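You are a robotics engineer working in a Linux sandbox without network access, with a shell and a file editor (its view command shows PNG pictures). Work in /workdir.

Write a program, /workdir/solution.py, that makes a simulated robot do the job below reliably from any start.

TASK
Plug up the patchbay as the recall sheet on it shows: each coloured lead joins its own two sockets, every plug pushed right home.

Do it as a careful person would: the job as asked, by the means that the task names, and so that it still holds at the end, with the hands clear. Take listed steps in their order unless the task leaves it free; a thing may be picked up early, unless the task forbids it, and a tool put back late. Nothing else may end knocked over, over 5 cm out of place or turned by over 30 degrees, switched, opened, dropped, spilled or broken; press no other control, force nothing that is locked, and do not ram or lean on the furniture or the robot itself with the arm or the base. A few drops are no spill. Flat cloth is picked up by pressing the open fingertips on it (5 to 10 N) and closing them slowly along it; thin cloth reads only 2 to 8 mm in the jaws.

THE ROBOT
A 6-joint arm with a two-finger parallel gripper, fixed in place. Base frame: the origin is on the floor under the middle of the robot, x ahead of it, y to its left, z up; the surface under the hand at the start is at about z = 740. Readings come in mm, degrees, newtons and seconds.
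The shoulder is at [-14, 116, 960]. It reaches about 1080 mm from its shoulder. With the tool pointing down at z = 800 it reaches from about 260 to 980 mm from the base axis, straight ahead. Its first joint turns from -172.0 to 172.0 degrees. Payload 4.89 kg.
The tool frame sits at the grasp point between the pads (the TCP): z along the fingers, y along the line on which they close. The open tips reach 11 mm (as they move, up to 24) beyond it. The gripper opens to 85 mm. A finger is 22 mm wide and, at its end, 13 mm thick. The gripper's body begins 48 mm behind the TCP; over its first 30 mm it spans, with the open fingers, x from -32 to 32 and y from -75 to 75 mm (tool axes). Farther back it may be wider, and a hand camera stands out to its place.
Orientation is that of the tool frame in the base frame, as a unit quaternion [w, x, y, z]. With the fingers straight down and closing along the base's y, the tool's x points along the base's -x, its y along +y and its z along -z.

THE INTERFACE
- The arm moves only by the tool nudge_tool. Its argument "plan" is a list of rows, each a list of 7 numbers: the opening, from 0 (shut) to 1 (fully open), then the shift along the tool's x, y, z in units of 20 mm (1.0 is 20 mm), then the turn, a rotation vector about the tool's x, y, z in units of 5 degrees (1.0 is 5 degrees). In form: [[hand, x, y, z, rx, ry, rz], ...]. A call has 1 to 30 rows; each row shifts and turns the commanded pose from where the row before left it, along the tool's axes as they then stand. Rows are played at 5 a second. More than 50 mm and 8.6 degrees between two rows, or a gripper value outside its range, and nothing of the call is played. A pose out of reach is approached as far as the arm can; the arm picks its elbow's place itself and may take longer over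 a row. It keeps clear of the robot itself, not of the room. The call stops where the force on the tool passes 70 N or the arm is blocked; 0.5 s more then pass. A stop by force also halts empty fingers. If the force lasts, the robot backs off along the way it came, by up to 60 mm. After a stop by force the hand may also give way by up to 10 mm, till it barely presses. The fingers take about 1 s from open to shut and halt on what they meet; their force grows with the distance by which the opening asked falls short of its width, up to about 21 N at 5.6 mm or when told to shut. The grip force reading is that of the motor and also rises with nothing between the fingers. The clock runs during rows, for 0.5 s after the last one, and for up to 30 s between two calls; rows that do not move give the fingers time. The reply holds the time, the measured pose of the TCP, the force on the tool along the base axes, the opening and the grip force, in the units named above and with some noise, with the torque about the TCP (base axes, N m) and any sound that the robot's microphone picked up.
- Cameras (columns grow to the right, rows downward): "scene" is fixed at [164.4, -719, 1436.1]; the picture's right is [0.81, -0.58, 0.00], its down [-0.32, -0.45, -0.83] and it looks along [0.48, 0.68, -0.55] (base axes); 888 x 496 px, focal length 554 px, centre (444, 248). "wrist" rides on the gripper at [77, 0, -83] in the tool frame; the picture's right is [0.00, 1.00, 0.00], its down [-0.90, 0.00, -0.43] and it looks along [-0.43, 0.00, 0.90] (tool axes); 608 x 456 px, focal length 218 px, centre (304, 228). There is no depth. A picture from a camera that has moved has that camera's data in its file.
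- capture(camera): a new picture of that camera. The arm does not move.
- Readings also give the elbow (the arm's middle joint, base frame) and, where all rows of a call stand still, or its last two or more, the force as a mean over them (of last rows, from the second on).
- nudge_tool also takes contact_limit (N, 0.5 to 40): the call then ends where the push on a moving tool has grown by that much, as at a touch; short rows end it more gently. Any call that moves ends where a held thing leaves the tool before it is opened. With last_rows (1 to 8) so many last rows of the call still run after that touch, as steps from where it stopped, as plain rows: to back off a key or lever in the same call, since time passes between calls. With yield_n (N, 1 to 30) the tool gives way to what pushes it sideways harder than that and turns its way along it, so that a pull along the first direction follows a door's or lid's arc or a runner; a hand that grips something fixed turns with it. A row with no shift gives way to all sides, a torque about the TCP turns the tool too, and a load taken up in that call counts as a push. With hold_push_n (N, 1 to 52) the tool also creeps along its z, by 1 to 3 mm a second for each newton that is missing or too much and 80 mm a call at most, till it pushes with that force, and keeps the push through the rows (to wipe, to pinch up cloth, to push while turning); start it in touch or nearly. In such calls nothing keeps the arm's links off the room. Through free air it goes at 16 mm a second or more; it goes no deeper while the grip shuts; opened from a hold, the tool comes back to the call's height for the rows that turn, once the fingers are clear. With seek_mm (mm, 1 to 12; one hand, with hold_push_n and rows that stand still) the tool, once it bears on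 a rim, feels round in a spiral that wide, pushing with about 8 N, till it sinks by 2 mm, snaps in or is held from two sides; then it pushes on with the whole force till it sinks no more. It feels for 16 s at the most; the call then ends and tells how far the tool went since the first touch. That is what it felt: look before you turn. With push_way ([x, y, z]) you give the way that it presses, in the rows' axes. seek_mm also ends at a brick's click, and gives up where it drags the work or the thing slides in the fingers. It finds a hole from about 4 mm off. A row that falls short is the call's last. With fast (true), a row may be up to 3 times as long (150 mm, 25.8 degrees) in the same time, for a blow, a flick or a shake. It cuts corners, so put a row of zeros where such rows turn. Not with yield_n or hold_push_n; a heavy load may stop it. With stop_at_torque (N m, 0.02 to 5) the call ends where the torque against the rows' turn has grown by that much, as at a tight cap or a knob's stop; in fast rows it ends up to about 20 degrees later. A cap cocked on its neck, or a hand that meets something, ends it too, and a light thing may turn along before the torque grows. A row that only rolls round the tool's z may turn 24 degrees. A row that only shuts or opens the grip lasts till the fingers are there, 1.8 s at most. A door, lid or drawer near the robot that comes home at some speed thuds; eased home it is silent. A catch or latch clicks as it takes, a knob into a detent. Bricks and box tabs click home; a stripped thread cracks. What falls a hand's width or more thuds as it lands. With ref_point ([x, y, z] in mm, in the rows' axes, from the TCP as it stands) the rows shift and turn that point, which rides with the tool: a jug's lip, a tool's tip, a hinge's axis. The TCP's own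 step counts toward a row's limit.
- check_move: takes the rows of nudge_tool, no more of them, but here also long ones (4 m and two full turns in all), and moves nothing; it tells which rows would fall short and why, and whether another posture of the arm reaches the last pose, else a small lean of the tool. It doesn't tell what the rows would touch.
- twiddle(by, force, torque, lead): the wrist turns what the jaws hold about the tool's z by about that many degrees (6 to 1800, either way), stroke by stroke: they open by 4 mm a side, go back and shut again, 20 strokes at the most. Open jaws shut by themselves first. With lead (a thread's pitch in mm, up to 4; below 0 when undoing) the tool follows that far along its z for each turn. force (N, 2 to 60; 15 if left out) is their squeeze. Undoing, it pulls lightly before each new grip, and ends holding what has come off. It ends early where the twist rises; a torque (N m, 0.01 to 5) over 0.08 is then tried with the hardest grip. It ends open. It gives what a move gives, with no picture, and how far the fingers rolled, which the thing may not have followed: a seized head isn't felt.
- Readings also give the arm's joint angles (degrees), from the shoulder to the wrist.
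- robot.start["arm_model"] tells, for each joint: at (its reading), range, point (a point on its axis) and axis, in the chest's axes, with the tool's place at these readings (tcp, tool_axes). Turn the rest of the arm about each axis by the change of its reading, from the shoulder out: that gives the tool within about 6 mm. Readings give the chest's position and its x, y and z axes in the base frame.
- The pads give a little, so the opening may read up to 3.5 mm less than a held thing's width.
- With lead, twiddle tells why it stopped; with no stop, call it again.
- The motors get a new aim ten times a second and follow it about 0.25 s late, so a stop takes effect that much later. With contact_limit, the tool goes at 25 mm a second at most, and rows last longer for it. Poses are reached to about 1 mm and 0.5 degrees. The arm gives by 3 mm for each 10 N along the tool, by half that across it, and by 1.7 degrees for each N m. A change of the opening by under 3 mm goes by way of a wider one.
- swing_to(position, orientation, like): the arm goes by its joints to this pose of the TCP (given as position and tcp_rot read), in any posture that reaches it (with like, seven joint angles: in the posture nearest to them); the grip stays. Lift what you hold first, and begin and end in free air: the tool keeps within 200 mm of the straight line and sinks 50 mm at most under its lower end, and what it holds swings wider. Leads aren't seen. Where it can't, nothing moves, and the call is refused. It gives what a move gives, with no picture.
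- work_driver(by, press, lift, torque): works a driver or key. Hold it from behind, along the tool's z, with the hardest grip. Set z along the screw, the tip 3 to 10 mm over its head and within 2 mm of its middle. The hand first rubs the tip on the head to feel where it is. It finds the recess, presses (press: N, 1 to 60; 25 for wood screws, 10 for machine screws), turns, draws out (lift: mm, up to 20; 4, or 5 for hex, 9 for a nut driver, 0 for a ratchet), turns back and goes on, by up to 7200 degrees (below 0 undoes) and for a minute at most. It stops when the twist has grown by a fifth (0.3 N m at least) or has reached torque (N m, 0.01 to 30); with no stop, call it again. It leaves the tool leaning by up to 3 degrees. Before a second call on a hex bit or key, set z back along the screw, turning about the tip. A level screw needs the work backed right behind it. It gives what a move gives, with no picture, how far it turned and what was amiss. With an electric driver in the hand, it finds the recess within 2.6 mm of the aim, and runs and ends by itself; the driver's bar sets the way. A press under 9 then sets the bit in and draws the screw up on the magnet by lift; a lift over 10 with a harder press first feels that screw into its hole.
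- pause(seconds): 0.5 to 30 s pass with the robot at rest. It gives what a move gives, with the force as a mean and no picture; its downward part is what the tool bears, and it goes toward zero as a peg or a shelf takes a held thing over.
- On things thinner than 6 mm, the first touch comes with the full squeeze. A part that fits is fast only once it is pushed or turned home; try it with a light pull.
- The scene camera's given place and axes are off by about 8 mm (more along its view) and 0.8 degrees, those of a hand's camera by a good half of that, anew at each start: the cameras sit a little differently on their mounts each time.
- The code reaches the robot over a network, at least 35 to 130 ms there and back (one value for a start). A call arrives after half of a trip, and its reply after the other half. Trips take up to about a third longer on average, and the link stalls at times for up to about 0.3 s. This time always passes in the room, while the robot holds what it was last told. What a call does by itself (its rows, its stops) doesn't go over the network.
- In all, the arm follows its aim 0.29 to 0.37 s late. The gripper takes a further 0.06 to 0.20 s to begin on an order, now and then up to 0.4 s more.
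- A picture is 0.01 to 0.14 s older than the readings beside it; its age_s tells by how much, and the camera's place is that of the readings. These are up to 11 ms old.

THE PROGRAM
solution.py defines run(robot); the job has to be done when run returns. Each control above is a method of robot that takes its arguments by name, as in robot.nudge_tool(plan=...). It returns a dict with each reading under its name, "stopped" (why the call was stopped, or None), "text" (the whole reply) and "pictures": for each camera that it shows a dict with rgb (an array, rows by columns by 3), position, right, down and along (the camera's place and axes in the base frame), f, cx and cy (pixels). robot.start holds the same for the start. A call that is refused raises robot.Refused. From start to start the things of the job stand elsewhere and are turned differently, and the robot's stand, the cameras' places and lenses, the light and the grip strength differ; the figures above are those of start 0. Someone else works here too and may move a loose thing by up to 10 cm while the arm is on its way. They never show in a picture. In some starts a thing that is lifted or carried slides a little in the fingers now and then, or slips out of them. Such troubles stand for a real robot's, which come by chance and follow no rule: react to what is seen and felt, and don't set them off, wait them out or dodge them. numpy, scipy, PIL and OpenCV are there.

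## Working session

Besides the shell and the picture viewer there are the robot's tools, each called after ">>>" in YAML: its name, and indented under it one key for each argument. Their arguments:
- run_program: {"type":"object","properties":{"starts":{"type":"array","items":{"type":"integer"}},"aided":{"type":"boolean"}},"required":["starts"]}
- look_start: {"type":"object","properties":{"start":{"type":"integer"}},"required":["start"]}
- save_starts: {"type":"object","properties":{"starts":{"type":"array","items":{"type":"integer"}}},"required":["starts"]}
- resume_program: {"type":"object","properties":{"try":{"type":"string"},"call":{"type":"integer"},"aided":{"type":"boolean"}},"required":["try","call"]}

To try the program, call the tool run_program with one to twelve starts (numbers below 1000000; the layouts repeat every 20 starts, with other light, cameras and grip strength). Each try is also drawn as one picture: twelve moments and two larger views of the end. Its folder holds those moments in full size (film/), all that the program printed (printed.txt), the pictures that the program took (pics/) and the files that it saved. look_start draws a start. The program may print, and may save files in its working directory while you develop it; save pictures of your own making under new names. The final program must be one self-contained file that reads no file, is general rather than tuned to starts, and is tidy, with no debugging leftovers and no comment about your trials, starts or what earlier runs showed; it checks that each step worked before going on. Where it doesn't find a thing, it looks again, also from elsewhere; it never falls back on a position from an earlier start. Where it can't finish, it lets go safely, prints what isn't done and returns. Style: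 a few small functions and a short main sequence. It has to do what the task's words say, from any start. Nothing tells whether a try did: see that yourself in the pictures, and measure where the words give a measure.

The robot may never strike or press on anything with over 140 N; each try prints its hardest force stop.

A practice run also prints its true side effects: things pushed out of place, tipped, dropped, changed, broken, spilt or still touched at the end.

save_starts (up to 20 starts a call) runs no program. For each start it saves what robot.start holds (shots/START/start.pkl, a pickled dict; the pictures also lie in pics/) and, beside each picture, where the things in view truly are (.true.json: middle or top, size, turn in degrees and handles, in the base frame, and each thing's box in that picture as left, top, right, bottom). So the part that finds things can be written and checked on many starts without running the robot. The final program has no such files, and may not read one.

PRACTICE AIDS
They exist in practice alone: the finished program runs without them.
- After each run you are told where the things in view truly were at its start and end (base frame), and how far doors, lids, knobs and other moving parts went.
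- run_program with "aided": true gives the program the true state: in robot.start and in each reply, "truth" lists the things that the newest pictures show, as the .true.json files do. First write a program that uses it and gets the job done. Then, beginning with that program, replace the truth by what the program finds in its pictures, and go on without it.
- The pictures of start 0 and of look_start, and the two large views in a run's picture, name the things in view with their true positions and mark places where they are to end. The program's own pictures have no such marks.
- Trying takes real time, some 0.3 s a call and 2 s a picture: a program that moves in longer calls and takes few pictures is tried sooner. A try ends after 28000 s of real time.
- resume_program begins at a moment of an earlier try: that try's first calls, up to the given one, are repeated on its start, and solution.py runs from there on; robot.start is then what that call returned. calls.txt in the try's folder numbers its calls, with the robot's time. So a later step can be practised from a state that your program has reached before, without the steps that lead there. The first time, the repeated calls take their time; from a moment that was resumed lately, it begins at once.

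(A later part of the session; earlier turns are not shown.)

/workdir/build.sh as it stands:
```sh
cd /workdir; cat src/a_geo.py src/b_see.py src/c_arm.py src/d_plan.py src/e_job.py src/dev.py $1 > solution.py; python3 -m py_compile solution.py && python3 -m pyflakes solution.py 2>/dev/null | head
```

```bash
cd /workdir && cat src/e_job.py
```

```text
# Heights of a plug over the table: carried past the sockets, and with its whole lead hanging free.
CARRY, HANG = 155, 460
# The bother from which a plug counts as blocked, and the gap from which it counts as not home.
BLOCKED, PROUD = 300, 1.8


class Job:
    """What is known of the rack and the leads, and the steps that plug them."""

    def __init__(self, robot):
        self.arm, self.mount = Arm(robot), np.zeros(6)
        self.plugged, self.proud, self.places, self.missed = {}, {}, {}, []

    def look(self):
        return Paint(View(self.arm.picture(), self.mount), self.balance)

    def look_down(self, x, y):
        """Look at the table round a place in the rack's frame."""
        self.arm.move(self.rack.at([np.clip(x + 35, -310, -55), y, 225]), tool_rot(self.rack.yaw, 5), step=45, still=1)
        return self.look()

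    def look_at_panel(self, y):
        self.arm.move(self.rack.at([-40, y, 215]), tool_rot(self.rack.yaw, 10), step=45, still=1)
        return self.look()

    def seated(self, colour, socket, out=0.0):
        return Plug(colour, [*self.rack.at(SOCKETS[socket] - [COLLAR + out, 0, 0]), self.rack.yaw, 0])

    def holding(self, grip, place, heading=0.0):
        """The hand's pose with the held plug level at a place in the rack's frame."""
        return hand_pose(grip, Plug(None, [*self.rack.at(place), self.rack.yaw + heading, 0]))

    def find_rack(self):
        """Find the rack from afar, then measure it and the camera's mount from close by."""
        arm, enough = self.arm, 0.4 * (len(SOCKETS) - len(self.plugged))
        for y in (0, -150, 150):
            arm.move(np.array([450, y, 1020.0]), tool_rot(0, 45), step=45, still=1)
            far = arm.picture()
            rack, _, nuts = calibrate([far], spot_rack(View(far, self.mount), 740)[0], self.mount)
            log("far", rack.pose, nuts)
            if nuts < enough:
                continue
            pictures = []
            for *place, yaw, tilt in [(-110, 0, 200, 0, 62), (-90, -60, 170, 35, 45), (-90, 60, 170, -35, 45),
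                                      (-60, 0, 160, 0, 25)]:
                arm.move(rack.at(place), tool_rot(rack.yaw + yaw, tilt), step=45, still=2)
                pictures.append(arm.picture())
            rack, mount, nuts = calibrate(pictures, rack, self.mount)
            log("rack", rack.pose, mount, nuts)
            if nuts >= enough:
                view, table = View(pictures[-1], mount), rack.at(patch_of(range(-140, -20, 4), range(-150, 150, 4)))
                self.rack, self.mount, self.balance = rack, mount, grey_gains(view.sample(view.rgb, table[None]))
                return True
        return False

    def find_patch(self):
        """Read the recall sheet."""
        for place in ([-120, 0, 415], [-160, 40, 430], [-100, -40, 390]):
            self.arm.move(self.rack.at(place), tool_rot(self.rack.yaw, 65), step=45, still=1)
            self.patch = read_sheet(View(self.arm.picture(), self.mount), self.rack)
            if self.patch:
                return True
        return False

    def find_leads(self):
        """Note roughly where each lead's plugs lie."""
        paints = [self.look_down(-150, y) for y in (-200, 200)]
        for colour, (lower, _) in self.patch.items():
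            plugs = [plug for paint in paints for plug in self.loose_plugs(paint, colour)]
            plugs = [plug for plug in plugs if plug.score > max(p.score for p in plugs) - 0.2]
            places = [self.rack.local(p.middle)[:2] for p in plugs] or [(-130, SOCKETS[lower, 1])]
            self.places[colour] = np.median(places, axis=0)
        log("places", {c: p.round() for c, p in self.places.items()})

    def as_expected(self, paint):
        """Whether the rack stands where it did and its plugs are still in; takes note of what has changed."""
        nuts, y = set(find_nuts(paint.view, self.rack, 4)), self.rack.local(paint.view.eye)[1]
        if not nuts and sum(s not in self.plugged and abs(at[1] - y) < 150 for s, at in enumerate(SOCKETS)) > 3:
            log("RACK GONE")
            return not self.find_rack()
        came_out = [s for s, colour in self.plugged.items() if s in nuts and not shows(paint, self.seated(colour, s))]
        for socket in came_out:
            log("CAME OUT", socket)
            self.places[self.plugged.pop(socket)] = np.array([-120, SOCKETS[socket, 1]])
        return not came_out

    def loose_plugs(self, paint, colour):
        """The plugs of this colour in the picture that are in no socket."""
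        taken = [paint.view.pixel(self.seated(c, s).middle) for s, c in self.plugged.items() if c == colour]
        found = []
        for height in (RADIUS, 45):
            for plug in find_plugs(paint, colour, self.rack.table + height):
                pixel, (x, y, _) = paint.view.pixel(plug.middle), self.rack.local(plug.middle)
                likely = plug.score > 0.55 if x < -12 else plug.score > 0.65 and abs(y) > 270
                if likely and all(np.linalg.norm(pixel - t) > 9 for t in taken):
                    found.append(plug)
                    taken.append(pixel)
        return sorted(found, key=lambda plug: -plug.score)

    def has_room(self, pos, rot):
        """Whether the hand can take this pose, clear of the rack and of the plugs in it."""
        x, y, z = self.rack.local(pos + HAND @ rot.T).T
        plugs = np.array([any(abs(at - SOCKETS[s, 1]) < 45 for s in self.plugged) for at in y])
        front = np.where(plugs & (z > 45), -44, -3)
        return can_reach(pos, rot) and not np.any((x > front) & (abs(y) < 258) & (z < 160))

    def grasp_for(self, plug):
        """The hand's pose and opening to take a plug, askew or even backward if it has no room otherwise; or None."""
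        for yaw, rise in ((plug.yaw, plug.rise), (plug.yaw + 180, -plug.rise)):
            for off in (0, 7, -7, 14, -14, 21, -21):
                pos, rot = hand_pose(GRIP, Plug(None, [*plug.middle, yaw + off, np.clip(rise, -20, 12)]))
                if self.has_room(pos, rot):
                    return pos, rot, NARROW + 0.45 * abs(off)
        return None

    def bother(self, paint, plug):
        """How awkward it would be to take this plug; from BLOCKED on, its lead is better drawn clear first."""
        place = self.rack.local(plug.middle)
        if not (grasp := self.grasp_for(plug)):
            return np.inf
        pads = plug.middle + patch_of(range(-8, 17, 4), (-25, -20, -15, 15, 20, 25)) @ plug.axes().T
        clutter = 1 - paint.view.sample(paint.bare(), pads[None]).mean()
        buried = plug.colour not in self.plugged.values() and covered(place, self.patch, self.plugged, 25) > 0
        blocks = buried + self.failures(plug.middle, 15) + 1.5 * (not faces(grasp[1], plug))
        astray = np.linalg.norm(place[:2] - self.places[plug.colour])
        return BLOCKED * blocks + 200 * clutter + 80 * (1 - plug.score) + 0.1 * astray

    def search(self, colour):
        """Look for the lead's loose plugs, first where it was last known."""
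        x, y = self.places[colour]
        for x, y in [(x, y), (x - 110, 0.7 * y), (-200, np.copysign(300, y)), (-200, 0), (-200, np.copysign(300, -y))]:
            paint = self.look_down(x, np.clip(y, -430, 400))
            plugs = self.loose_plugs(paint, colour)[:2]
            plugs = [p for p in plugs if p.score > min(0.7, plugs[0].score - 0.15) and self.failures(p.middle, 15) < 2]
            log("search", (round(x), round(y)), [(self.rack.local(p.middle).round(), int(p.yaw), round(float(p.score), 2), np.round(self.bother(paint, p))) for p in plugs])
            if plugs:
                break
        return paint, plugs

    def failures(self, place, within):
        """How many of the latest grasps near this place came to nothing."""
        return sum(np.linalg.norm(place - at, axis=-1) < within for at in self.missed[-5:])

    def clear_spot(self, paint, colour, socket, side, later=frozenset()):
        """The cost and place of the best spot on that side of the socket for a plug to lie while `later` is plugged."""
        bare, y0 = paint.bare(but=colour), SOCKETS[socket, 1]
        next_up = [self.places[c] for c, ends in self.patch.items() if set(ends) & later and c != colour]
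        free_ends = [self.places[c] for c, ends in self.patch.items() if sum(s in self.plugged for s in ends) == 1
                     and c != colour]

        def cost(x, y):
            around = self.rack.at([x, y, 3] + patch_of(range(-50, 51, 3), side * np.arange(-40, 66, 3)))
            clutter = 1 - paint.view.sample(bare, around[None]).mean()
            buried = sum(bool(covered((x + 45, y), self.patch, {*self.plugged, *later}, m)) for m in (35, 60))
            across = sum(min(y, y0) - 50 < at[1] < max(y, y0) + 50 for at in next_up)
            crowded = sum(max(1 - abs(at[0] - x) / 80, 0) for at in free_ends if abs(at[1] - y) < 150)
            remote = 0.1 * abs(x + 220) + 0.5 * max(abs(y) - 310, 0)
            return 150 * clutter + 50 * (buried + crowded) + 40 * across + remote

        return min((cost(x, y), (x, y)) for x in range(-300, -179, 20) for y in y0 + side * np.array([150, 170, 190]))

    def choose(self, paint, plugs, zone, steps):
        """The handiest plug and its bother; for a lead's first plug also the spot to lay its other one on.

        A lead lies down tidily only toward the side that it is already bent to."""
        colour, socket, _ = steps[0]
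        later = {socket, *(s for _, s, _ in takewhile(lambda step: step[0] != colour, steps[1:]))}
        spots = {way: self.clear_spot(zone, colour, socket, way, later) for way in (1, -1)} if zone else {0: (0, None)}
        options = [(np.inf, np.inf, None, None)]
        for plug in plugs:
            bent, bother = sum((p.middle - plug.middle) @ plug.side for p in plugs), self.bother(paint, plug)
            for way, (cost, spot) in spots.items():
                options.append((bother + cost + 70 * (bent * way < 0), bother, plug, spot))
        log("spots", spots, "->", min(options, key=lambda option: option[0])[::3])
        return min(options, key=lambda option: option[0])[1:]

    def hover(self, pos, rot, opening):
        """Come down over a grasp from above."""
        self.arm.opening = opening
        self.arm.follow([(np.r_[pos[:2], self.rack.table + CARRY + 25], rot), (pos + 70 * UP, rot)], step=35, still=1)

    def touch_down(self, pos, rot, opening):
        """Lower the hand to a grasp; False if it meets something on the way."""
        self.arm.opening = opening
        self.arm.move(pos + 22 * UP, rot, step=20)
        self.arm.move(pos - 2.5 * UP, rot, step=2, contact_limit=4)
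        log("down", self.arm.pos - pos, self.arm.force, opening)
        return self.arm.pos[2] < max(pos[2], self.rack.table + RADIUS - GRIP.middle[2]) + 2.5

    def measure(self, far, plug):
        """Measure a plug from close by, or from elsewhere if it is hidden there; ends over it. None if it is gone."""
        self.hover(*self.grasp_for(plug))
        near = self.look()
        found = locate(far, plug, near, self.loose_plugs(near, plug.colour), self.rack.table)
        if not found:
            near = self.look_down(*self.rack.local(plug.middle + 100 * plug.axis)[:2])
            found = locate(far, plug, near, self.loose_plugs(near, plug.colour), self.rack.table)
            log("second view", found and found.score)
        log("fit", found and (self.rack.local(found.middle), found.pose[3:], found.score))
        if not (grasp := found and self.grasp_for(found)):
            return None
        if np.linalg.norm(self.arm.pos - grasp[0]) > 110 or self.arm.rot[:, 1] @ grasp[1][:, 1] < 0.7:
            self.let_go()
            self.hover(*grasp)
        return found

    def make_room(self, plug):
        """Come down ahead of a plug, slide back along it and spread the fingers, to push its neighbours aside."""
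        arm, (pos, rot, _) = self.arm, self.grasp_for(plug)
        ahead = pos + 60 * plug.axis * [1, 1, 0]
        if not self.has_room(ahead, rot):
            return False
        arm.move(pos + 25 * UP)
        if not self.touch_down(ahead, rot, OPEN):
            return False
        arm.move(arm.pos + 0.7 * UP)
        arm.move(np.r_[pos[:2], arm.pos[2]], step=4, contact_limit=5)
        log("slid", arm.pos - pos, arm.force)
        arm.grip(2 * OPEN)
        return True

    def pick(self, plug):
        """Shut the fingers on a plug's barrel and lift it; gives where it sits in the hand, or None."""
        arm = self.arm
        arm.move(arm.pos + 0.7 * UP)
        arm.grip(0)
        level = arm.rot @ tool_rot(0, TILT).T
        grip = Plug(plug.colour, plug.moved(level.T, -level.T @ arm.pos).pose * [1, 0, 1, 0, 1])
        log("shut", arm.width, grip.pose, arm.force)
        back = arm.pos - 35 * plug.axis * [1, 1, 0] + 9 * UP
        if self.holds_plug() and self.has_room(back, arm.rot):  # its tip may lie under another lead
            arm.follow([(arm.pos + 6 * UP, arm.rot), (back, arm.rot)], step=5, contact_limit=5)
        return grip if self.holds_plug() and self.lift() else None

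    def holds_plug(self):
        return 12.5 < self.arm.width < 15.5

    def let_go(self):
        """Open the fingers and take the hand up out of the leads."""
        arm = self.arm
        arm.relax()
        arm.grip(max(arm.opening, OPEN))
        back = arm.pos - 35 * arm.rot[:, 2]
        arm.follow([(back, arm.rot), (np.r_[back[:2], max(back[2], self.rack.table + 195)], arm.rot)], step=25)

    def lift(self):
        """Lift the held plug, gently among other leads; if its lead is caught, lay it down again."""
        arm, start = self.arm, self.arm.pos
        among = covered(self.rack.local(start) + [30, 0, 0], self.patch, self.plugged, 40)
        pace = {"step": 5, "contact_limit": 8} if among else {"step": 22}
        if arm.move(np.r_[start[:2], self.rack.table + CARRY + 20], **pace):
            return True
        if arm.width > 1.5:
            arm.move(start + 5 * UP, step=5, contact_limit=12)
        arm.grip(OPEN)
        return False

    def lay_partner(self, grip, socket, spot):
        """Lift the whole lead, and lower it so that its free plug comes to lie at the spot."""
        (x, y), y0 = spot, SOCKETS[socket, 1]
        start, hang = self.rack.local(self.arm.pos), np.array([x + 80, y0 + 1.08 * (y - y0), HANG])
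        path = [[np.clip(start[0], -200, -130), start[1], HANG + 40], hang + 40 * UP, hang]
        if not self.arm.follow([self.holding(grip, place) for place in path], step=28, still=3):
            return False
        self.places[grip.colour] = np.array(spot)
        return self.arm.move(*self.holding(grip, [-85, y0, CARRY]), step=22)

    def see_grip(self, grip):
        """Measure the held plug and the sockets anew; None if the plug can't go in as it is held."""
        picture = self.arm.picture()
        self.rack = calibrate([picture], self.rack, self.mount, [4, 4, 0.01, 0.5] + [0.01] * 6)[0]
        log("track", self.rack.pose)
        paint = Paint(View({**picture, **self.arm.camera}, self.mount), self.balance)
        seen = fit_plug([paint], grip, [1.5, 0.01, 1, 0.01, 10], ENDS)
        if grip.colour == "white" and seen.rise > grip.rise + 2:  # its shaded front is easily seen too far forward
            seen = fit_plug([paint], grip, [1.5, 0.01, 1, 0.01, 0.01], REAR)
        log("grip", grip.pose, seen.pose, seen.score, self.arm.width, truth(seen.moved(self.arm.rot @ tool_rot(0, TILT).T, self.arm.pos)))
        return seen if self.holds_plug() and seen.score > 0.4 and -25 < seen.rise < 9 else None

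    def enter(self, grip, socket, lean):
        """Bring the held plug's tip into the socket; gives where it sits in the hand, or None."""
        arm, inward = self.arm, self.rack.inward

        def pose(out):
            return hand_pose(grip, self.seated(grip.colour, socket, out), lean)

        pos, rot = pose(48)
        above = pos + self.rack.axes @ [-18, -0.6 * lean, CARRY - SOCKETS[socket, 2]]
        if not arm.follow([(above, rot), (pos, rot)], step=20, still=1):
            return None
        for reach in (4, 6, 8):
            if not (grip := self.see_grip(grip)):
                return None
            arm.settle(*pose(35))
            arm.move(*pose(20), step=1.5, contact_limit=8)
            log("enter", self.rack.axes.T @ (arm.pos - pose(0)[0]), arm.force)
            if 24 < (pose(0)[0] - arm.pos) @ inward < 33:
                arm.follow([], still=3, hold_push_n=9, seek_mm=reach, push_way=(arm.rot.T @ inward).tolist())
                log("seek", self.rack.axes.T @ (arm.pos - pose(0)[0]), arm.force)
            if (pose(0)[0] - arm.pos) @ inward < 24:
                return grip
            arm.move(*pose(48), step=10, still=1)
        return None

    def gap(self, paint, colour, socket):
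        """How far the plug stands out of its socket; None if it isn't seen there."""
        fits = [fit_plug([paint], self.seated(colour, socket, out), [6] + [0.01] * 4, ENDS) for out in range(0, 25, 6)]
        plug = max(fits, key=lambda fit: fit.score)
        log("gap", socket, -self.rack.local(plug.middle)[0] - COLLAR, plug.score)
        return -self.rack.local(plug.middle)[0] - COLLAR if plug.score > 0.45 else None

    def push_home(self, grip, socket, lean, snaps):
        """Push until the plug snaps home, taking a new hold where that is needed; else draw it out again."""
        arm, inward = self.arm, self.rack.inward
        for _ in range(3):
            home = hand_pose(grip, self.seated(grip.colour, socket), lean)[0]
            arm.move(arm.pos + ((home - arm.pos) @ inward + 6) * inward, step=1.5, contact_limit=21, still=1)
            if arm.snaps > snaps and arm.force @ inward > -10:  # stopped by the catch, short of the very end
                log("stopped", self.rack.axes.T @ (arm.pos - home), arm.force)
                arm.move(arm.pos + 4.5 * inward, step=1.5, still=1)
            short = (home - arm.pos) @ inward
            log("push", self.rack.axes.T @ (arm.pos - home), arm.force, arm.snaps - snaps)
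            if arm.snaps > snaps and short < 2.5:
                return True
            arm.relax()
            arm.grip(OPEN)
            gap = self.gap(self.look(), grip.colour, socket)
            if gap is not None and gap < 1.5:
                return True
            grip = self.regrip(grip.colour, socket, max(short, 2) if gap is None else gap, lean)
            if not self.holds_plug():
                break
        if not arm.move(arm.pos - 45 * inward, step=3, contact_limit=20):
            arm.grip(OPEN)
        return False

    def regrip(self, colour, socket, gap, lean):
        """Take hold of a plug that stands out of its socket."""
        grip = Plug(colour, GRIP.pose + [2, 0, 0, 0, 0])
        self.arm.settle(*hand_pose(grip, self.seated(colour, socket, gap), lean))
        self.arm.grip(0)
        return grip

    def spot_beside(self, paint, colour, socket):
        """The best spot on either side of a socket, and that side."""
        return min((*self.clear_spot(paint, colour, socket, side), side) for side in (1, -1))[1:]

    def put_down(self, colour, socket):
        """Lay what the fingers still hold on a clear part of the table."""
        arm = self.arm
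        arm.follow([], still=4)
        self.places[colour] = self.rack.local(arm.pos)[:2]
        if arm.opening == 0 and arm.width > 1.5 and self.lift():
            spot, side = self.spot_beside(self.look_down(-260, SOCKETS[socket, 1]), None, socket)
            arm.follow([self.holding(GRIP, [*spot, z], 80 * side) for z in (CARRY, 55)], step=25)
            arm.move(*self.holding(GRIP, [*spot, RADIUS], 80 * side), step=4, contact_limit=3)
            self.places[colour] = np.array(spot)

    def cable_grasp(self, paint, colour, miss, heading):
        """The hand's pose for a clear stretch of the cable, where `miss` of its place is least; or None."""
        points, yaws, scores = find_cable(paint, colour, self.rack.table + 2.5)
        good = (scores > 0.3) & (np.hypot(*points.T[:2]) > 345) & (self.rack.local(points)[:, 0] < -110)
        good &= self.failures(points, 35) == 0
        if not good.any():
            return None
        points, yaws, scores = points[good], yaws[good], scores[good]
        buried = np.array([covered(place, self.patch, self.plugged, 20) > 0 for place in self.rack.local(points)])
        i = np.argmax(scores - 0.008 * miss(points) - 0.3 * buried)
        log("cable", self.rack.local(points[i]), yaws[i], scores[i])
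        return points[i] + 21.5 * UP, tool_rot((yaws[i] - heading + 90) % 180 - 90 + heading, 0), NARROW

    def take_cable(self, zone, colour, miss):
        """Grasp the cable where cable_grasp() has it, after a second look from close by; False if it isn't held."""
        arm = self.arm
        if not (rough := self.cable_grasp(zone, colour, miss, self.rack.yaw)):
            return False
        self.hover(*rough)
        near = self.look()
        grasp = self.cable_grasp(near, colour, lambda points: np.linalg.norm(points - rough[0], axis=1), near.view.yaw)
        if grasp:
            self.touch_down(*grasp)
            arm.grip(0)
            log("cable shut", arm.width, self.rack.local(arm.pos))
        held = grasp and 1.5 < arm.width < 8
        self.missed = [] if held else [*self.missed, rough[0]]
        return held

    def move_lead(self, colour):
        """Draw an unplugged lead out by its bend, and lay it down beside the rack, askew so that its plugs part."""
        arm, rack, plugs = self.arm, self.rack, self.rack.at([*self.places[colour], 0])
        zone = self.look_down(-290, self.places[colour][1])
        if not self.take_cable(zone, colour, lambda points: off_far_end(points, plugs)):
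            return
        others = [self.places[c][1] for c in self.patch if c != colour and c not in self.plugged.values()]
        sides = sorted((-325, 325), key=lambda y: abs(y - self.places[colour][1]))
        y = max(sides, key=lambda y: min([130] + [abs(y - other) for other in others]))
        dx, dy, _ = plugs - arm.pos
        yaw = wrap(heading_of(arm.rot) - np.degrees(np.arctan2(dy, dx)) - np.copysign(50, y))
        rot = tool_rot(rack.yaw + np.clip(yaw, -100, 100), 0)
        path = [(-240, rack.local(arm.pos)[1], 440), (-200, y, 440), (-20, y, 390), (-50, y, 310), (-230, y, 210)]
        if arm.follow([(arm.pos + 280 * UP, arm.rot)] + [(rack.at(p), rot) for p in path], step=28):
            arm.move(rack.at([-300, y, 45]), step=22)
            self.places[colour] = np.array([-100, 0.9 * y])
        else:
            self.places[colour] = rack.local(arm.pos)[:2]
            arm.move(rack.at([-260, self.places[colour][1], 45]), step=22)

    def free_end(self, colour, socket, plug):
        """Draw the free end of a half plugged lead to a clear spot, its plug pointing away from the socket."""
        arm, rack, anchor = self.arm, self.rack, self.seated(colour, socket).middle
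        y0 = SOCKETS[socket, 1]

        def miss(points):
            return abs(np.linalg.norm(points - plug.middle, axis=1) - 55) if plug else off_far_end(points, anchor)

        zone = self.look_down(-300, y0)
        if not self.take_cable(zone, colour, miss):
            return
        (x, y), side = self.spot_beside(zone, colour, socket)
        onward = plug.middle - arm.pos if plug else arm.pos - anchor
        rot = tool_rot(rack.yaw + side * (80 if -arm.rot[:, 0] @ onward > 0 else -100), 0)
        clear = rack.at([-310, np.clip(rack.local(arm.pos)[1], y0 - 150, y0 + 150), 110])
        path = [(arm.pos + 25 * UP, arm.rot), (clear, arm.rot), (rack.at([x, y - 30 * side, 110]), rot),
                (rack.at([x, y - 55 * side, 45]), rot)]
        if not arm.follow(path, step=5, contact_limit=7):
            arm.move(np.r_[arm.pos[:2], rack.table + 45], step=5, contact_limit=7)
        self.places[colour] = rack.local(arm.pos)[:2] + [0, 50 * side]

    def plug_in(self, steps, before):
        """Try the first of the steps; tells what came of it, as `before` does for the earlier tries."""
        colour, socket, lean = steps[0]
        log("==", colour, socket, lean, before)
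        anchor = next((s for s, c in self.plugged.items() if c == colour), None)
        zone = self.look_down(-260, SOCKETS[socket, 1]) if anchor is None else None
        paint, plugs = self.search(colour)
        if not self.as_expected(paint):
            return "changed"
        bother, plug, spot = self.choose(paint, plugs, zone, steps)
        if plugs:
            self.places[colour] = self.rack.local((plug or plugs[0]).middle)[:2]
        if (before[-1:] in (["not in"], ["home"]) or not plug) and self.found_in(colour, socket):
            return "found in"
        if not plug or bother >= BLOCKED and before[-2:] != ["pulled"] * 2:
            if anchor is None:
                self.move_lead(colour)
            else:
                self.free_end(colour, anchor, plugs[0] if plugs else None)
            log("pulled", self.rack.local(self.arm.pos), self.arm.width, self.arm.force)
            return "pulled"
        exact = self.measure(paint, plug)
        reached = exact and self.touch_down(*self.grasp_for(exact))
        if exact and not reached and before[-1:] != ["made room"] and self.make_room(exact):
            return "made room"
        if not (grip := reached and self.pick(exact)):
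            self.missed.append(plug.middle)
            return "missed"
        self.missed, snaps = [], self.arm.snaps
        ready = faces(self.arm.rot, exact) and (not spot or self.lay_partner(grip, socket, spot))
        held = ready and self.enter(grip, socket, lean)
        if held and self.push_home(held, socket, lean, snaps):
            self.plugged[socket] = colour
            return "home"
        scene(self)
        self.put_down(colour, socket)
        return "not in"

    def found_in(self, colour, socket):
        """Whether the socket has its plug after all; if that stands out, it is pushed home."""
        paint = self.look_at_panel(SOCKETS[socket, 1])
        gap = self.gap(paint, colour, socket)
        if gap is None or not shows(paint, self.seated(colour, socket, gap)):
            return False
        self.plugged[socket] = colour
        if gap > PROUD:
            self.press_again(socket, gap)
        return socket in self.plugged

    def inspect(self):
        """Look along the panel, and note how far any plug stands out of its socket."""
        gaps = {}
        for y in (-130, 0, 130):
            paint = self.look_at_panel(y)
            self.as_expected(paint)
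            for socket, colour in self.plugged.items():
                if abs(SOCKETS[socket, 1] - y) < 110 and (gap := self.gap(paint, colour, socket)) is not None:
                    gaps[socket] = min(gap, gaps.get(socket, gap))
        usual = np.median([0, 0, *gaps.values()])
        self.proud = {socket: gap for socket, gap in gaps.items() if socket in self.plugged and gap > usual + PROUD}

    def press_again(self, socket, gap):
        """Push home a plug that has crept out of its socket."""
        colour, lean = self.plugged[socket], lean_for(socket, self.plugged)
        log("PRESS AGAIN", socket, gap, lean)
        if lean is not None:
            pos, rot = hand_pose(GRIP, self.seated(colour, socket, gap), lean)
            self.arm.opening = OPEN
            self.arm.move(pos - 150 * rot[:, 2], rot)
            self.arm.move(pos - 10 * rot[:, 2], step=5, contact_limit=6)
            if not self.push_home(self.regrip(colour, socket, gap, lean), socket, lean, self.arm.snaps):
                self.put_down(self.plugged.pop(socket), socket)
            self.let_go()

    def mend(self):
        """Inspect the plugs and push home those that stand out, until none does or that is of no use."""
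        self.inspect()
        for _ in range(2):
            if self.proud:
                for socket, gap in self.proud.items():
                    self.press_again(socket, gap)
                self.inspect()

    def plug_all(self):
        """Plug whatever can be reached, trying each socket several times if need be."""
        tries = [[] for _ in SOCKETS]
        while steps := plan(self.patch, self.places, self.plugged, {s for s, t in enumerate(tries) if len(t) >= 12}):
            socket = steps[0][1]
            tries[socket].append(self.plug_in(steps, tries[socket]))
            self.let_go()
            if self.plugged and tries[socket][-1] not in ("home", "made room"):
                self.mend()
        print("plugged", len(self.plugged), "tries", {s: t for s, t in enumerate(tries) if t and t != ["home"]})

    def finish(self):
        """Plug, inspect and mend, a few times over if need be."""
        for _ in range(3):
            self.plug_all()
            self.mend()
            if not self.undone():
                break
        self.arm.move(self.rack.at([-250, 0, 350]))

    def undone(self):
        home = set(self.plugged) - set(self.proud)
        return [colour for colour, ends in self.patch.items() if not home.issuperset(ends)]


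def run(robot):
    job = Job(Spy(robot))
    if not (job.find_rack() and job.find_patch()):
        print("Nothing is plugged: the patchbay or its recall sheet was not found.")
        return
    try:
        job.find_leads()
        job.finish()
    except robot.Refused as refusal:
        print("Stopped, as the robot refused a move:", refusal)
        job.let_go()
    undone = job.undone()
    print("Not plugged right home: " + ", ".join(undone) if undone else "Every lead is plugged as the sheet shows.")
```

```bash
cd /workdir && cat src/b_see.py
```

```text
# The leads' hues and how far they may stray; the white lead has none.
HUES = {"red": (1, 14), "orange": (24, 14), "yellow": (52, 19), "green": (134, 22), "blue": (223, 20),
        "purple": (270, 20), "pink": (328, 21)}
COLOURS = [*HUES, "white"]

# A plug along its axis, from the middle of its coloured barrel, and the barrel's radius.
BOOT_END, BARREL_END, BARREL_FRONT, COLLAR, RADIUS = -24.5, -15.1, 14.8, 19.0, 7.0


def hue_and_chroma(rgb):
    hsv = cv2.cvtColor(rgb.astype(np.float32), cv2.COLOR_RGB2HSV)
    return hsv[..., 0], hsv[..., 1] * hsv[..., 2], hsv[..., 2]


def hue_gap(hue, colour):
    return abs(wrap(hue - HUES[colour][0]))


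def grey_gains(pixels):
    """The gains for red, green and blue that turn the bulk of these pixels grey."""
    bulk = np.median(pixels.reshape(-1, 3), axis=0)
    return bulk.mean() / bulk


def read_sheet(view, rack):
    """The sheet's diagram as {colour: (lower socket, upper socket)}; None unless its two rows of dots pair up."""
    y, up = np.meshgrid(np.arange(230.0, -231, -1), np.arange(300.0, 140, -1))
    flat = view.sample(view.rgb, rack.at(np.stack([18 + 0.353 * up, y, 150 + 0.935 * up], -1)))
    hue, chroma, _ = hue_and_chroma(cv2.blur(flat * grey_gains(flat), (7, 7)))
    across = SOCKETS[:, 1] * 48 / PITCH
    lattices = [(np.repeat([row, row + round(62.5 * size)], 8), np.round(col - across * size).astype(int))
                for row in range(30, 85) for col in range(215, 246) for size in (0.96, 0.98, 1, 1.02, 1.04)]
    dots = max(lattices, key=lambda lattice: chroma[lattice].sum())
    hue, chroma = hue[dots], chroma[dots]
    cost = np.array([hue_gap(hue, c) for c in HUES] + [10 * chroma])
    upper, lower = (linear_sum_assignment(cost[:, row:row + 8])[1] + row for row in (0, 8))
    if cost[range(7), upper[:7]].max() > 35 or abs(wrap(hue[upper] - hue[lower]))[:7].max() > 15:
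        return None
    return {c: (int(lower[i]), int(upper[i])) for i, c in enumerate(COLOURS)}


class Paint:
    """How strongly each pixel of a view shows each lead's colour."""

    def __init__(self, view, balance):
        self.view, rgb = view, cv2.GaussianBlur(view.rgb * balance, (0, 0), 0.6)
        _, chroma, value = hue_and_chroma(rgb)
        greys = rgb[(chroma < 0.12 * value) & (value > 50)]
        gains = grey_gains(greys)
        hue, self.chroma, self.value = hue_and_chroma(np.minimum(rgb * gains, 255 * min(gains * balance)))
        clipped = cv2.dilate(view.rgb, None) > 245
        self.hue = np.where(clipped[..., 0] & (hue > 270), np.maximum(hue, 320), hue)  # glaring pink reads as purple
        self.highlights = clipped.any(axis=2) & (self.chroma > 0.08 * self.value)
        shade = cv2.morphologyEx(self.value, cv2.MORPH_OPEN, np.ones((25, 25)))
        self.around = np.minimum(self.median(51), np.maximum(shade, 205)) + 1  # on glare, white shows by its shadow
        self.dark = np.clip(2.2 - 3 * self.value / self.around, 0, 1)
        self.grey = np.median(greys)

    def median(self, size):
        return cv2.medianBlur(np.uint8(np.clip(self.value, 0, 255)), size).astype(np.float32)

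    def strength(self, colour):
        if colour == "white":
            return np.maximum(self.value - 2.5 * self.chroma, 0)
        return self.chroma * np.clip((HUES[colour][1] - hue_gap(self.hue, colour)) / 6, 0, 1)

    def mask(self, colour, white=0.95):
        if colour == "white":
            lit = np.clip(self.value / 25 - 3, 0, 1)
            return np.clip((self.strength(colour) / self.around - white) / 0.15, 0, 1) * lit
        vivid = 0.12 if colour == "pink" else 0.3
        mask = np.clip((self.strength(colour) / (self.value + 20) - vivid) / 0.1, 0, 1)
        return np.where(self.highlights, cv2.morphologyEx(mask, cv2.MORPH_CLOSE, np.ones((13, 13))), mask)

    def cable(self, colour):
        return self.mask(colour, white=1.08)

    def bare(self, but=None):
        """Where nothing but the grey table shows, or the lead of that colour."""
        tinted = np.clip((self.chroma / (self.value + 20) - 0.15) / 0.1, 0, 1)
        uneven = cv2.dilate(np.clip((abs(self.value - self.median(15)) / self.around - 0.15) / 0.1, 0, 1), None)
        bare = (1 - np.max([tinted, uneven, self.cable("white")], axis=0)) * (self.value > 0.3 * self.grey)
        return (np.maximum(bare, cv2.dilate(self.cable(but), np.ones((5, 5)))) if but else bare).astype(np.float32)


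class Plug:
    """A plug's pose: the middle of its barrel, and the yaw and rise of its axis in degrees."""

    def __init__(self, colour, pose, score=0.0):
        self.colour, self.pose, self.score = colour, np.array(pose, float), score
        self.middle, (self.yaw, self.rise) = self.pose[:3], self.pose[3:]
        yaw, rise = np.radians(self.pose[3:])
        self.axis = np.array([np.cos(yaw) * np.cos(rise), np.sin(yaw) * np.cos(rise), np.sin(rise)])
        self.side = np.array([-np.sin(yaw), np.cos(yaw), 0])

    def axes(self):
        return turn("z", self.yaw) @ turn("y", -self.rise)

    def moved(self, rot, shift):
        x, y, z = rot @ self.axis
        angles = np.degrees([np.arctan2(y, x), np.arcsin(z)])
        return Plug(self.colour, [*(rot @ self.middle + shift), *angles], self.score)


def skin(middle, axis, eye, spots):
    """Points on plugs, given as (along the axis, radius, angle from the side that faces the eye)."""
    middle, axis = middle[..., None, :], axis[..., None, :]
    across = np.cross(axis, eye - middle)
    across /= np.linalg.norm(across, axis=-1, keepdims=True)
    along, radius, angle = spots.T[..., None]
    angle = np.radians(angle)
    return middle + along * axis + radius * (np.cos(angle) * np.cross(across, axis) + np.sin(angle) * across)


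# Spots, as for skin(), on the coloured barrel, the black boot, the cable, and where the colour must not show.
LOOK_SPOTS = [[(s, RADIUS, a) for s in (-10, -5, 0, 5, 10, 13) for a in (-40, 0, 40)],
              [(s, 3.5, a) for s in (-22, -20, -18) for a in (-15, 15)],
              [(s, 2.5, 0) for s in (-29, -32, -35)],
              [(s, 10, a) for s in (-8, 0, 8) for a in (-90, 90)] + [(17.5, RADIUS, 0)]
              + [(s, 3, 0) for s in (26, 32, 40)]]


def likeness(paint, mask, middles, axes):
    """From 0 to 1, how much the picture looks like a plug of the mask's colour at each pose."""
    view = paint.view
    barrel, boot, cable, bare = (
        view.sample(image, skin(middles, axes, view.eye, np.array(spots, float))).mean(-1)
        for image, spots in zip((mask, paint.dark * (1 - mask), mask, mask), LOOK_SPOTS))
    return barrel * (0.3 + 0.7 * boot) * (0.7 + 0.3 * cable) * (1 - 0.9 * bare)


def shows(paint, plug):
    """Whether the picture has the plug's colour where its barrel should be."""
    barrel = skin(plug.middle[None], plug.axis, paint.view.eye, np.array(LOOK_SPOTS[0], float))
    return paint.view.sample(paint.mask(plug.colour), barrel).mean() > 0.6


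def find_plugs(paint, colour, height):
    """The plugs of this colour that lie about level at this height, the likeliest first."""
    view, mask = paint.view, paint.mask(colour)
    x, y = np.meshgrid(np.arange(-120, 300, 1.5), np.arange(-330, 330, 1.5))
    ground = np.array([*view.eye[:2], height]) + np.stack([x, y, 0 * x], -1) @ turn("z", view.yaw).T
    thick = cv2.blur(view.sample(mask, ground), (7, 7))
    middles = ground[(thick > 0.7) & (np.linalg.norm(ground - view.eye, axis=-1) < 1.9 * (view.eye[2] - height))]
    middles = middles[::len(middles) // 2500 + 1]
    if not len(middles):
        return []
    yaws = np.arange(-180, 180, 8)
    scores = np.array([likeness(paint, mask, middles, turn("z", yaw)[:, 0]) for yaw in yaws])
    plugs = []
    while scores.max() > 0.4 and len(plugs) < 4:
        k, i = np.unravel_index(scores.argmax(), scores.shape)
        plugs.append(Plug(colour, [*middles[i], yaws[k], 0], scores.max()))
        scores[:, np.linalg.norm(middles - middles[i], axis=1) < 12] = 0
    return plugs


# Points on the edges of a plug's colour, as for skin(), each with its way out along and across the axis.
EDGES = np.array([(s, RADIUS, a, 0, 1) for s in np.linspace(-11, 13, 9) for a in (-90, 90)]
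                 + [(BARREL_FRONT, RADIUS, a, 1, 0) for a in np.linspace(-40, 40, 7)]
                 + [(BARREL_END, 4.2, a, -1, 0) for a in np.linspace(-30, 30, 5)]
                 + [(BOOT_END, 2.6, a, 1, 0) for a in (-20, 0, 20)])
ENDS = EDGES[:, 3] != 0
REAR = ENDS & (EDGES[:, 0] < 0)


def outline(plug, eye):
    """The edge points of a plug as seen from `eye`, and points 1 mm outside of these."""
    graze = np.degrees(np.arccos(RADIUS / max(np.linalg.norm(np.cross(plug.axis, eye - plug.middle)), 20)))
    inside = np.column_stack([EDGES[:, :2], np.clip(EDGES[:, 2], -graze, graze)])
    outside = inside + np.pad(EDGES[:, 3:], ((0, 0), (0, 1)))
    return skin(plug.middle, plug.axis, eye, inside), skin(plug.middle, plug.axis, eye, outside)


def find_edges(paint, strength, plug, reach):
    """For each outline point: the nearby pixel where the colour ends, the way out there, and whether it is sharp."""
    inner, outer = (paint.view.pixel(p) for p in outline(plug, paint.view.eye))
    scale = paint.view.f / np.linalg.norm(plug.middle - paint.view.eye)
    way = (outer - inner) / np.linalg.norm(outer - inner, axis=1, keepdims=True)
    steps = np.arange(-reach * scale - 1, reach * scale + 1, 0.1)
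    line = inner[:, None] + steps[:, None] * way[:, None]
    profile = ndimage.map_coordinates(strength, [line[..., 1], line[..., 0]], order=1)
    fall = -ndimage.gaussian_filter1d(profile, 6, order=1, mode="nearest")
    best = (fall * np.exp(-0.5 * (steps / (reach * scale)) ** 2)).argmax(1)
    for _ in range(8):
        best = np.clip(best + np.sign(np.gradient(fall, axis=1)[range(len(best)), best]).astype(int), 0, len(steps) - 1)
    sharp = (fall[range(len(best)), best] > 0.006 * profile.max(1) + 0.1) & (best > 3) & (best < len(steps) - 4)
    bleed = 0.07 if plug.colour == "white" else 0.28
    return inner + (steps[best, None] + bleed) * way, way, sharp


def fit_plug(paints, guess, doubt, used=np.full(len(EDGES), True)):
    """Fit a plug's outline to the views, trusting the guess within `doubt`; its score is the share that fits."""
    plug, strengths = guess, [p.strength(guess.colour) for p in paints]
    used, doubt = np.tile(used, len(paints)), np.array(doubt, float)
    for reach in (5, 2.5, 1.5):
        edges = [find_edges(p, s, plug, reach) for p, s in zip(paints, strengths)]
        sharp = np.concatenate([e[2] for e in edges]) & used

        def misses(pose):
            off = [((p.view.pixel(outline(Plug(None, pose), p.view.eye)[0]) - at) * way).sum(1)
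                   for p, (at, way, _) in zip(paints, edges)]
            return np.r_[np.concatenate(off)[sharp], 0.5 * (pose - guess.pose) / doubt]

        fit = least_squares(misses, plug.pose, loss="cauchy", f_scale=0.4 * reach, x_scale=doubt, max_nfev=25)
        plug = Plug(guess.colour, fit.x, (abs(fit.fun[:-5]) < 0.8).sum() / used.sum())
    return plug


def locate(far, plug, near, candidates, table):
    """A plug found in the far view, measured together with the one in the near view that matches it; or None."""
    matches = []
    for other in candidates:
        rays = np.column_stack([plug.middle - far.view.eye, near.view.eye - other.middle])
        along = np.linalg.lstsq(rays, near.view.eye - far.view.eye, rcond=None)[0]
        miss = np.linalg.norm(rays @ along - near.view.eye + far.view.eye)
        middle = near.view.eye - along[1] * rays[:, 1]
        if miss < 6 and -8 < middle[2] - table < 80:
            matches.append((miss + 0.1 * (middle[2] - table), [*middle, other.yaw, 0]))
    if not matches:
        return None
    plug = fit_plug([far, near], Plug(plug.colour, min(matches)[1]), [6, 6, 6, 12, 6])
    return plug if plug.score > 0.5 else None


def find_cable(paint, colour, height):
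    """Places where this lead lies with bare table on both sides: the points, their yaws and how clear they are."""
    view, mask, bare = paint.view, paint.cable(colour), paint.bare()
    ground = [*view.eye[:2], height] + patch_of(range(-80, 250, 2), range(-250, 250, 2)) @ turn("z", view.yaw).T
    seen = view.sample(mask, ground.reshape(-1, 250, 3))
    wide = cv2.dilate(np.uint8(cv2.blur(seen, (15, 15)) > 0.8), np.ones((61, 61)))
    points = ground[((seen > 0.6) & (wide == 0)).ravel()]
    points = np.r_[ground[:1], points[::len(points) // 3000 + 1]]
    line, pad = patch_of(range(-12, 13, 4), [0]), patch_of(range(-12, 13, 6), (8, 12, 16, 20, 24))
    yaws = np.arange(-90, 90, 10)
    scores = np.prod([[view.sample(image, points[:, None] + offsets @ turn("z", yaw).T).mean(1) for yaw in yaws]
                      for image, offsets in ((mask, line), (bare, pad), (bare, -pad))], axis=0)
    return points, yaws[scores.argmax(0)], scores.max(0)


def off_far_end(points, root):
    """How far each point of a cable is from the place just short of its farthest reach from `root`."""
    reach = np.linalg.norm(points - root, axis=1)
    return abs(reach - reach.max() + 20)
```

```bash
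cd /workdir && cat src/c_arm.py src/d_plan.py src/dev.py; cat final.py; cat tmp/x3.py; ls runs/033_start313/pics | tail -30
```

```text
# The hand's forward tilt on a plug, its sideways lean under a taken socket, and its openings round a plug.
TILT, ROLL, OPEN, NARROW = 20.0, 38.0, 22.0, 18.0
# Where a plug sits in the hand, in level axes at the TCP, and the corners of the hand in its own axes.
GRIP = Plug(None, [5.0, 0, -20.5, 0, 0])
HAND = np.array([(x, side * y, z) for side in (-1, 1) for x, y, z in [
    (-11, 25, 22), (11, 25, 22), (-18, 50, -25), (18, 50, -25), (-32, 45, -48), (32, 45, -48), (100, 45, -75)]])


def hand_pose(grip, plug, roll=0.0):
    """The TCP's pose that puts a plug, held as in `grip`, at the pose of `plug`, the hand leaning right by `roll`."""
    level = plug.axes() @ turn("x", roll) @ grip.axes().T
    return plug.middle - level @ grip.middle, level @ tool_rot(0, TILT)


def wrist_at(pos, rot):
    """Where the arm's wrist is at this pose, from the first joint's axis at shoulder height."""
    return pos - 242 * rot[:, 2] - [60, 0, 960]


def in_reach(pos, rot):
    """The position, drawn in toward the robot if the arm can't stretch that far."""
    wrist = wrist_at(pos, rot)
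    most = np.hypot(100 + np.sqrt(805 ** 2 - wrist[2] ** 2), 134)
    return pos - max(1 - most / np.hypot(*wrist[:2]), 0) * wrist * [1, 1, 0]


def heading_of(rot):
    return np.degrees(np.arctan2(-rot[0, 1], rot[1, 1]))


def faces(rot, plug):
    """Whether the hand heads the way that the plug points."""
    return abs(wrap(heading_of(rot) - plug.yaw)) < 90


def twist_at(pos, rot):
    """The angle of the arm's last joint at this pose."""
    x, y, _ = wrist_at(pos, rot)
    return wrap(heading_of(rot) + np.degrees(np.arctan2(134, np.hypot(x, y)) - np.arctan2(y, x)))


def can_reach(pos, rot):
    return np.allclose(in_reach(pos, rot), pos) and np.hypot(*pos[:2]) > 290 and abs(twist_at(pos, rot)) < 163


def the_long_way(poses):
    """The poses after the first, with one put between two wherever the last joint has far to turn."""
    for (pos, rot), (next_pos, next_rot) in pairwise(poses):
        twist = twist_at(next_pos, next_rot) - twist_at(pos, rot)
        if abs(twist) > 140:
            yield (pos + next_pos) / 2, turn("z", twist / 2) @ rot
        yield next_pos, next_rot


class Arm:
    """The arm's latest readings, and straight moves of the TCP in the base frame."""

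    def __init__(self, robot):
        self.robot, self.opening, self.snaps = robot, 85.0, 0
        self.note(robot.start)
        picture, level = robot.start["pictures"]["wrist"], tool_rot(0, TILT) @ self.rot.T
        self.camera = {k: level @ picture[k] for k in ("right", "down", "along")}
        self.camera["position"] = level @ (picture["position"] - self.pos)

    def note(self, reply):
        w, x, y, z = reply["tcp_rot"]
        self.pos, self.rot = np.array(reply["position"]), Rotation.from_quat([x, y, z, w]).as_matrix()
        self.force, self.width = np.array(reply["ft_force"]), reply["grip_width"]
        self.snaps += "snap" in str(reply.get("heard"))
        return reply

    def play(self, rows, **options):
        """Play rows; False if the robot stopped them."""
        return not self.note(self.robot.nudge_tool(plan=rows, **options))["stopped"]

    def follow(self, poses, step=30.0, still=0, **options):
        """Go straight from pose to pose in rows of at most `step` mm; False if stopped or fallen short."""
        rows, ends, pos, rot = [], [], self.pos, self.rot
        for next_pos, next_rot in the_long_way([(pos, rot), *poses]):
            way = in_reach(next_pos, next_rot) - pos
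            twist = Rotation.from_matrix(rot.T @ next_rot).as_rotvec(degrees=True)
            count = int(np.ceil(max(np.linalg.norm(way) / step, np.linalg.norm(twist) / 8, 1)))
            for i in range(count):
                along = Rotation.from_rotvec(-twist * i / count, degrees=True).apply(rot.T @ way)
                rows.append([self.opening / 85, *(along / count / 20).tolist(), *(twist / count / 5).tolist()])
                ends.append(pos + way * (i + 1) / count)
            pos, rot = pos + way, next_rot
        rows += [[self.opening / 85, 0, 0, 0, 0, 0, 0]] * still
        ends += [pos] * still
        for i in range(0, len(rows), 30):
            if not self.play(rows[i:i + 30], **options) or np.linalg.norm(self.pos - ends[:i + 30][-1]) > 15:
                log("   SHORT", self.pos, ends[:i + 30][-1], options, self.force) if options.get("step") != 2 and np.linalg.norm(self.pos - ends[:i + 30][-1]) > 25 else None
                return False
        return True

    def move(self, pos, rot=None, **options):
        return self.follow([(pos, self.rot if rot is None else rot)], **options)

    def settle(self, pos, rot):
        """Go to a pose and correct what the readings still show amiss."""
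        for _ in range(4):
            self.move(pos, rot, step=10, still=1)
            if np.linalg.norm(self.pos - pos) < 0.6:
                break

    def relax(self):
        """Give way to the force on the tool."""
        if np.linalg.norm(self.force) > 3:
            self.move(self.pos + 0.15 * self.force, still=1)

    def grip(self, opening):
        self.opening = opening
        self.follow([], still=2)

    def picture(self):
        return self.robot.capture(camera="wrist")["pictures"]["wrist"]


# How far from the panel the loops of plugged leads reach.
LOOPS = 255


def lean_for(socket, taken):
    """How far the hand must lean to reach a socket past the plugs that are in; None if it can't."""
    steps = {round((SOCKETS[socket, 1] - SOCKETS[s, 1]) / (PITCH / 2)) for s in taken}
    if socket < 8 or not steps & {-1, 1}:
        return 0.0
    return next((way * ROLL for way in (1, -1) if not steps & {way, 2 * way, 3 * way}), None)


def covered(place, patch, taken, margin):
    """How many of the leads that hang from the taken sockets pass over a place on the table."""
    spans = ([SOCKETS[s, 1] for s in ends if s in taken] for ends in patch.values())
    return sum(place[0] > -LOOPS and min(ys) - margin < place[1] < max(ys) + margin for ys in spans if ys)


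def plan(patch, places, plugged, given_up):
    """The steps (colour, socket, lean) that leave the fewest leads half plugged or buried under others."""
    def next_socket(colour, taken):
        return next((s for s in patch[colour] if s not in taken and s not in given_up), None)

    @cache
    def best(taken, waiting):
        options = [(1000 * (16 - len(taken)), ())]
        for colour in patch:
            socket, others = next_socket(colour, taken), tuple(c for c in waiting if c != colour)
            if socket is None or (lean := lean_for(socket, taken)) is None or len(others) == len(waiting) > 1:
                continue
            cost = 20 * len(others) + 10 * bool(lean)
            if colour in waiting:
                cost += 25 * (colour != waiting[-1])
            else:
                cost += sum(10 * covered(places[colour], patch, taken, margin) ** 0.5 for margin in (0, 20, 40))
                cost += 40 * covered(SOCKETS[socket], patch, taken, 0)
            half_done = next_socket(colour, taken | {socket}) is not None
            rest, steps = best(taken | {socket}, (*others, colour) if half_done else others)
            options.append((cost + rest, ((colour, socket, lean), *steps)))
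        return min(options)

    return best(frozenset(plugged), tuple(c for c in plugged.values() if next_socket(c, plugged) is not None))[1]


import pickle, time, sys
np.set_printoptions(precision=1, suppress=True, linewidth=200)
T0 = time.time()
LOG = open("log.txt", "w")
DEV = {"truth": None, "n": 0, "calls": 0, "t": 0}
def log(*a):
    print("[%d %.0f %.0f]" % (DEV["calls"], DEV["t"], time.time()-T0), *[("%.2f" % x if isinstance(x, float) else x) for x in a], file=LOG, flush=True)
def truth(plug):
    best = None
    for t in DEV["truth"] or []:
        if t["name"] == plug.colour + " jack plug":
            d = plug.middle + 12 * plug.axis - t["centre"]
            if np.linalg.norm(d) < 20:
                best = "T err %s yaw %.1f tilt %s" % (plug.axes().T @ d, (plug.yaw - t.get("yaw", 0)) % 180 - 90, t.get("tilt"))
    return best
class Spy:
    def __init__(s, robot):
        s.r = robot; s.start = robot.start; s.Refused = robot.Refused
    def __getattr__(s, name):
        f = getattr(s.r, name)
        def g(**k):
            r = f(**k); DEV["calls"] += 1; DEV["text"] = r.get("text", ""); DEV["t"] = r.get("t", DEV["t"])
            if name == "capture":
                DEV["truth"] = r.get("truth")
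            if r.get("heard") and r.get("heard") != "snap":
                log("   HEARD", r.get("heard"))
            if r.get("stopped") and "as much as was asked" not in r["stopped"]:
                log("   STOP", r["stopped"][:75])
            return r
        return g
def scene(job):
    job.arm.robot.capture(camera="scene")
# builds the final solution.py: the sources without their logging
import re,sys
s=''.join(open('/workdir/src/%s.py'%f).read() for f in('a_geo','b_see','c_arm','d_plan','e_job'))
s=''.join(l for l in s.splitlines(True) if not re.match(r'\s*(log\(|scene\(self\)|print\("plugged")',l)).replace('Spy(robot)','robot')
compile(s,'x','exec'); open(sys.argv[1] if len(sys.argv)>1 else '/workdir/solution.py','w').write(s)

def run(robot):
    job = Job(Spy(robot)); arm = job.arm
    job.find_rack(); job.find_patch(); job.find_leads()
    for steps in ((("white", 9, 0.0), ("white", 2, 0.0)), (("white", 2, 0.0),)):
        print(job.plug_in(steps, [])); job.let_go()
    for socket, lean in ((10, 38), (10, 33), (10, 44)):
        arm.opening = 14
        pose = lambda out: hand_pose(GRIP, job.seated("red", socket, out), lean)
        pos, rot = pose(48)
        arm.follow([(pos + job.rack.axes @ [-18, -0.6 * lean, 93], rot), (pos, rot)], step=20, still=1)
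        arm.settle(*pose(32)); out = []
        for k in range(18):
            arm.play([[14/85, *(arm.rot.T @ job.rack.inward * 2 / 20).tolist(), 0, 0, 0]] + [[14/85,0,0,0,0,0,0]] * 2)
            out.append("%.1f:%s" % ((arm.pos - pose(0)[0]) @ job.rack.inward, (job.rack.axes.T @ arm.force).round().astype(int)))
            if np.linalg.norm(arm.force) > 15: break
        print(socket, lean, *out)
        arm.robot.capture(camera="scene"); arm.picture()
        arm.move(*pose(48), step=10, still=1)
        job.let_go()
017_wrist.json
017_wrist.png
020_wrist.json
020_wrist.png
023_wrist.json
023_wrist.png
025_wrist.json
025_wrist.png
028_wrist.json
028_wrist.png
042_wrist.json
042_wrist.png
055_wrist.json
055_wrist.png
058_wrist.json
058_wrist.png
069_wrist.json
069_wrist.png
107_scene.json
107_scene.png
108_wrist.json
108_wrist.png
139_scene.json
139_scene.png
140_wrist.json
140_wrist.png
170_scene.json
170_scene.png
171_wrist.json
171_wrist.png
```

```bash
cd /workdir && sh build.sh && python3 - <<'E'
from PIL import Image
d='runs/033_start313/pics/'
a=Image.open(d+'107_scene.png'); b=Image.open(d+'108_wrist.png')
print(a.size,b.size)
W=Image.new('RGB',(1500,912))
W.paste(b.resize((1216,912),Image.LANCZOS),(0,0))
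W.save('tmp/a.png')
a.resize((1776,992),Image.LANCZOS).save('tmp/b.png')
E
cat runs/033_start313/printed.txt | head -30; ls runs | tail -20
```

```text
(888, 496) (608, 456)
home
home
10 38 -30.1:[0 1 0] -27.8:[ 1 -1 -1] -25.0:[0 1 0] -23.6:[0 1 0] -21.5:[0 0 0] -20.8:[ 1 -1  0] -17.4:[0 0 0] -15.9:[1 1 0] -12.9:[0 1 0] -10.6:[0 0 0] -9.4:[0 1 1] -7.1:[ 0 -1  0] -4.3:[ 0 -1  0] -2.3:[1 0 1] -0.3:[0 0 0] 1.9:[0 0 0] 4.3:[-2  2  0] 4.6:[-5  1 -2]
10 33 -29.8:[0 0 0] -28.2:[0 0 0] -26.1:[0 0 0] -24.6:[-1  0 -1] -23.6:[ 0  0 -1] -20.6:[0 0 0] -18.2:[0 0 0] -16.0:[0 0 1] -14.7:[ 0  0 -1] -12.5:[ 0  0 -1] -10.1:[ 0 -1  0] -9.1:[-2  0  0] -6.8:[-2 -1  0] -5.9:[-2 -1  0] -1.8:[-2 -2  0] -0.4:[-1 -1 -2] 1.6:[-2 -3  0] 3.8:[-2 -3 -1]
10 44 -29.8:[0 0 0] -28.2:[1 1 0] -26.7:[-1 -1  0] -23.9:[-1  0  0] -22.3:[0 0 1] -20.0:[ 0  0 -1] -18.4:[ 0 -1  0] -16.5:[0 0 0] -14.2:[1 0 1] -13.4:[0 0 0] -11.8:[0 0 0] -9.5:[-1  0  0] -7.6:[0 0 0] -4.9:[0 0 0] -2.4:[0 0 0] 0.7:[1 0 0] 2.3:[ 0  1 -1] 3.2:[-1  0  0]
028_start268
029_start300
029_start301
029_start302
029_start303
029_start304
029_start305
029_start306
029_start307
029_start308
029_start309
030_start304
030_start306
030_start310
030_start311
030_start312
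030_start313
031_start304
032_start313
033_start313
```

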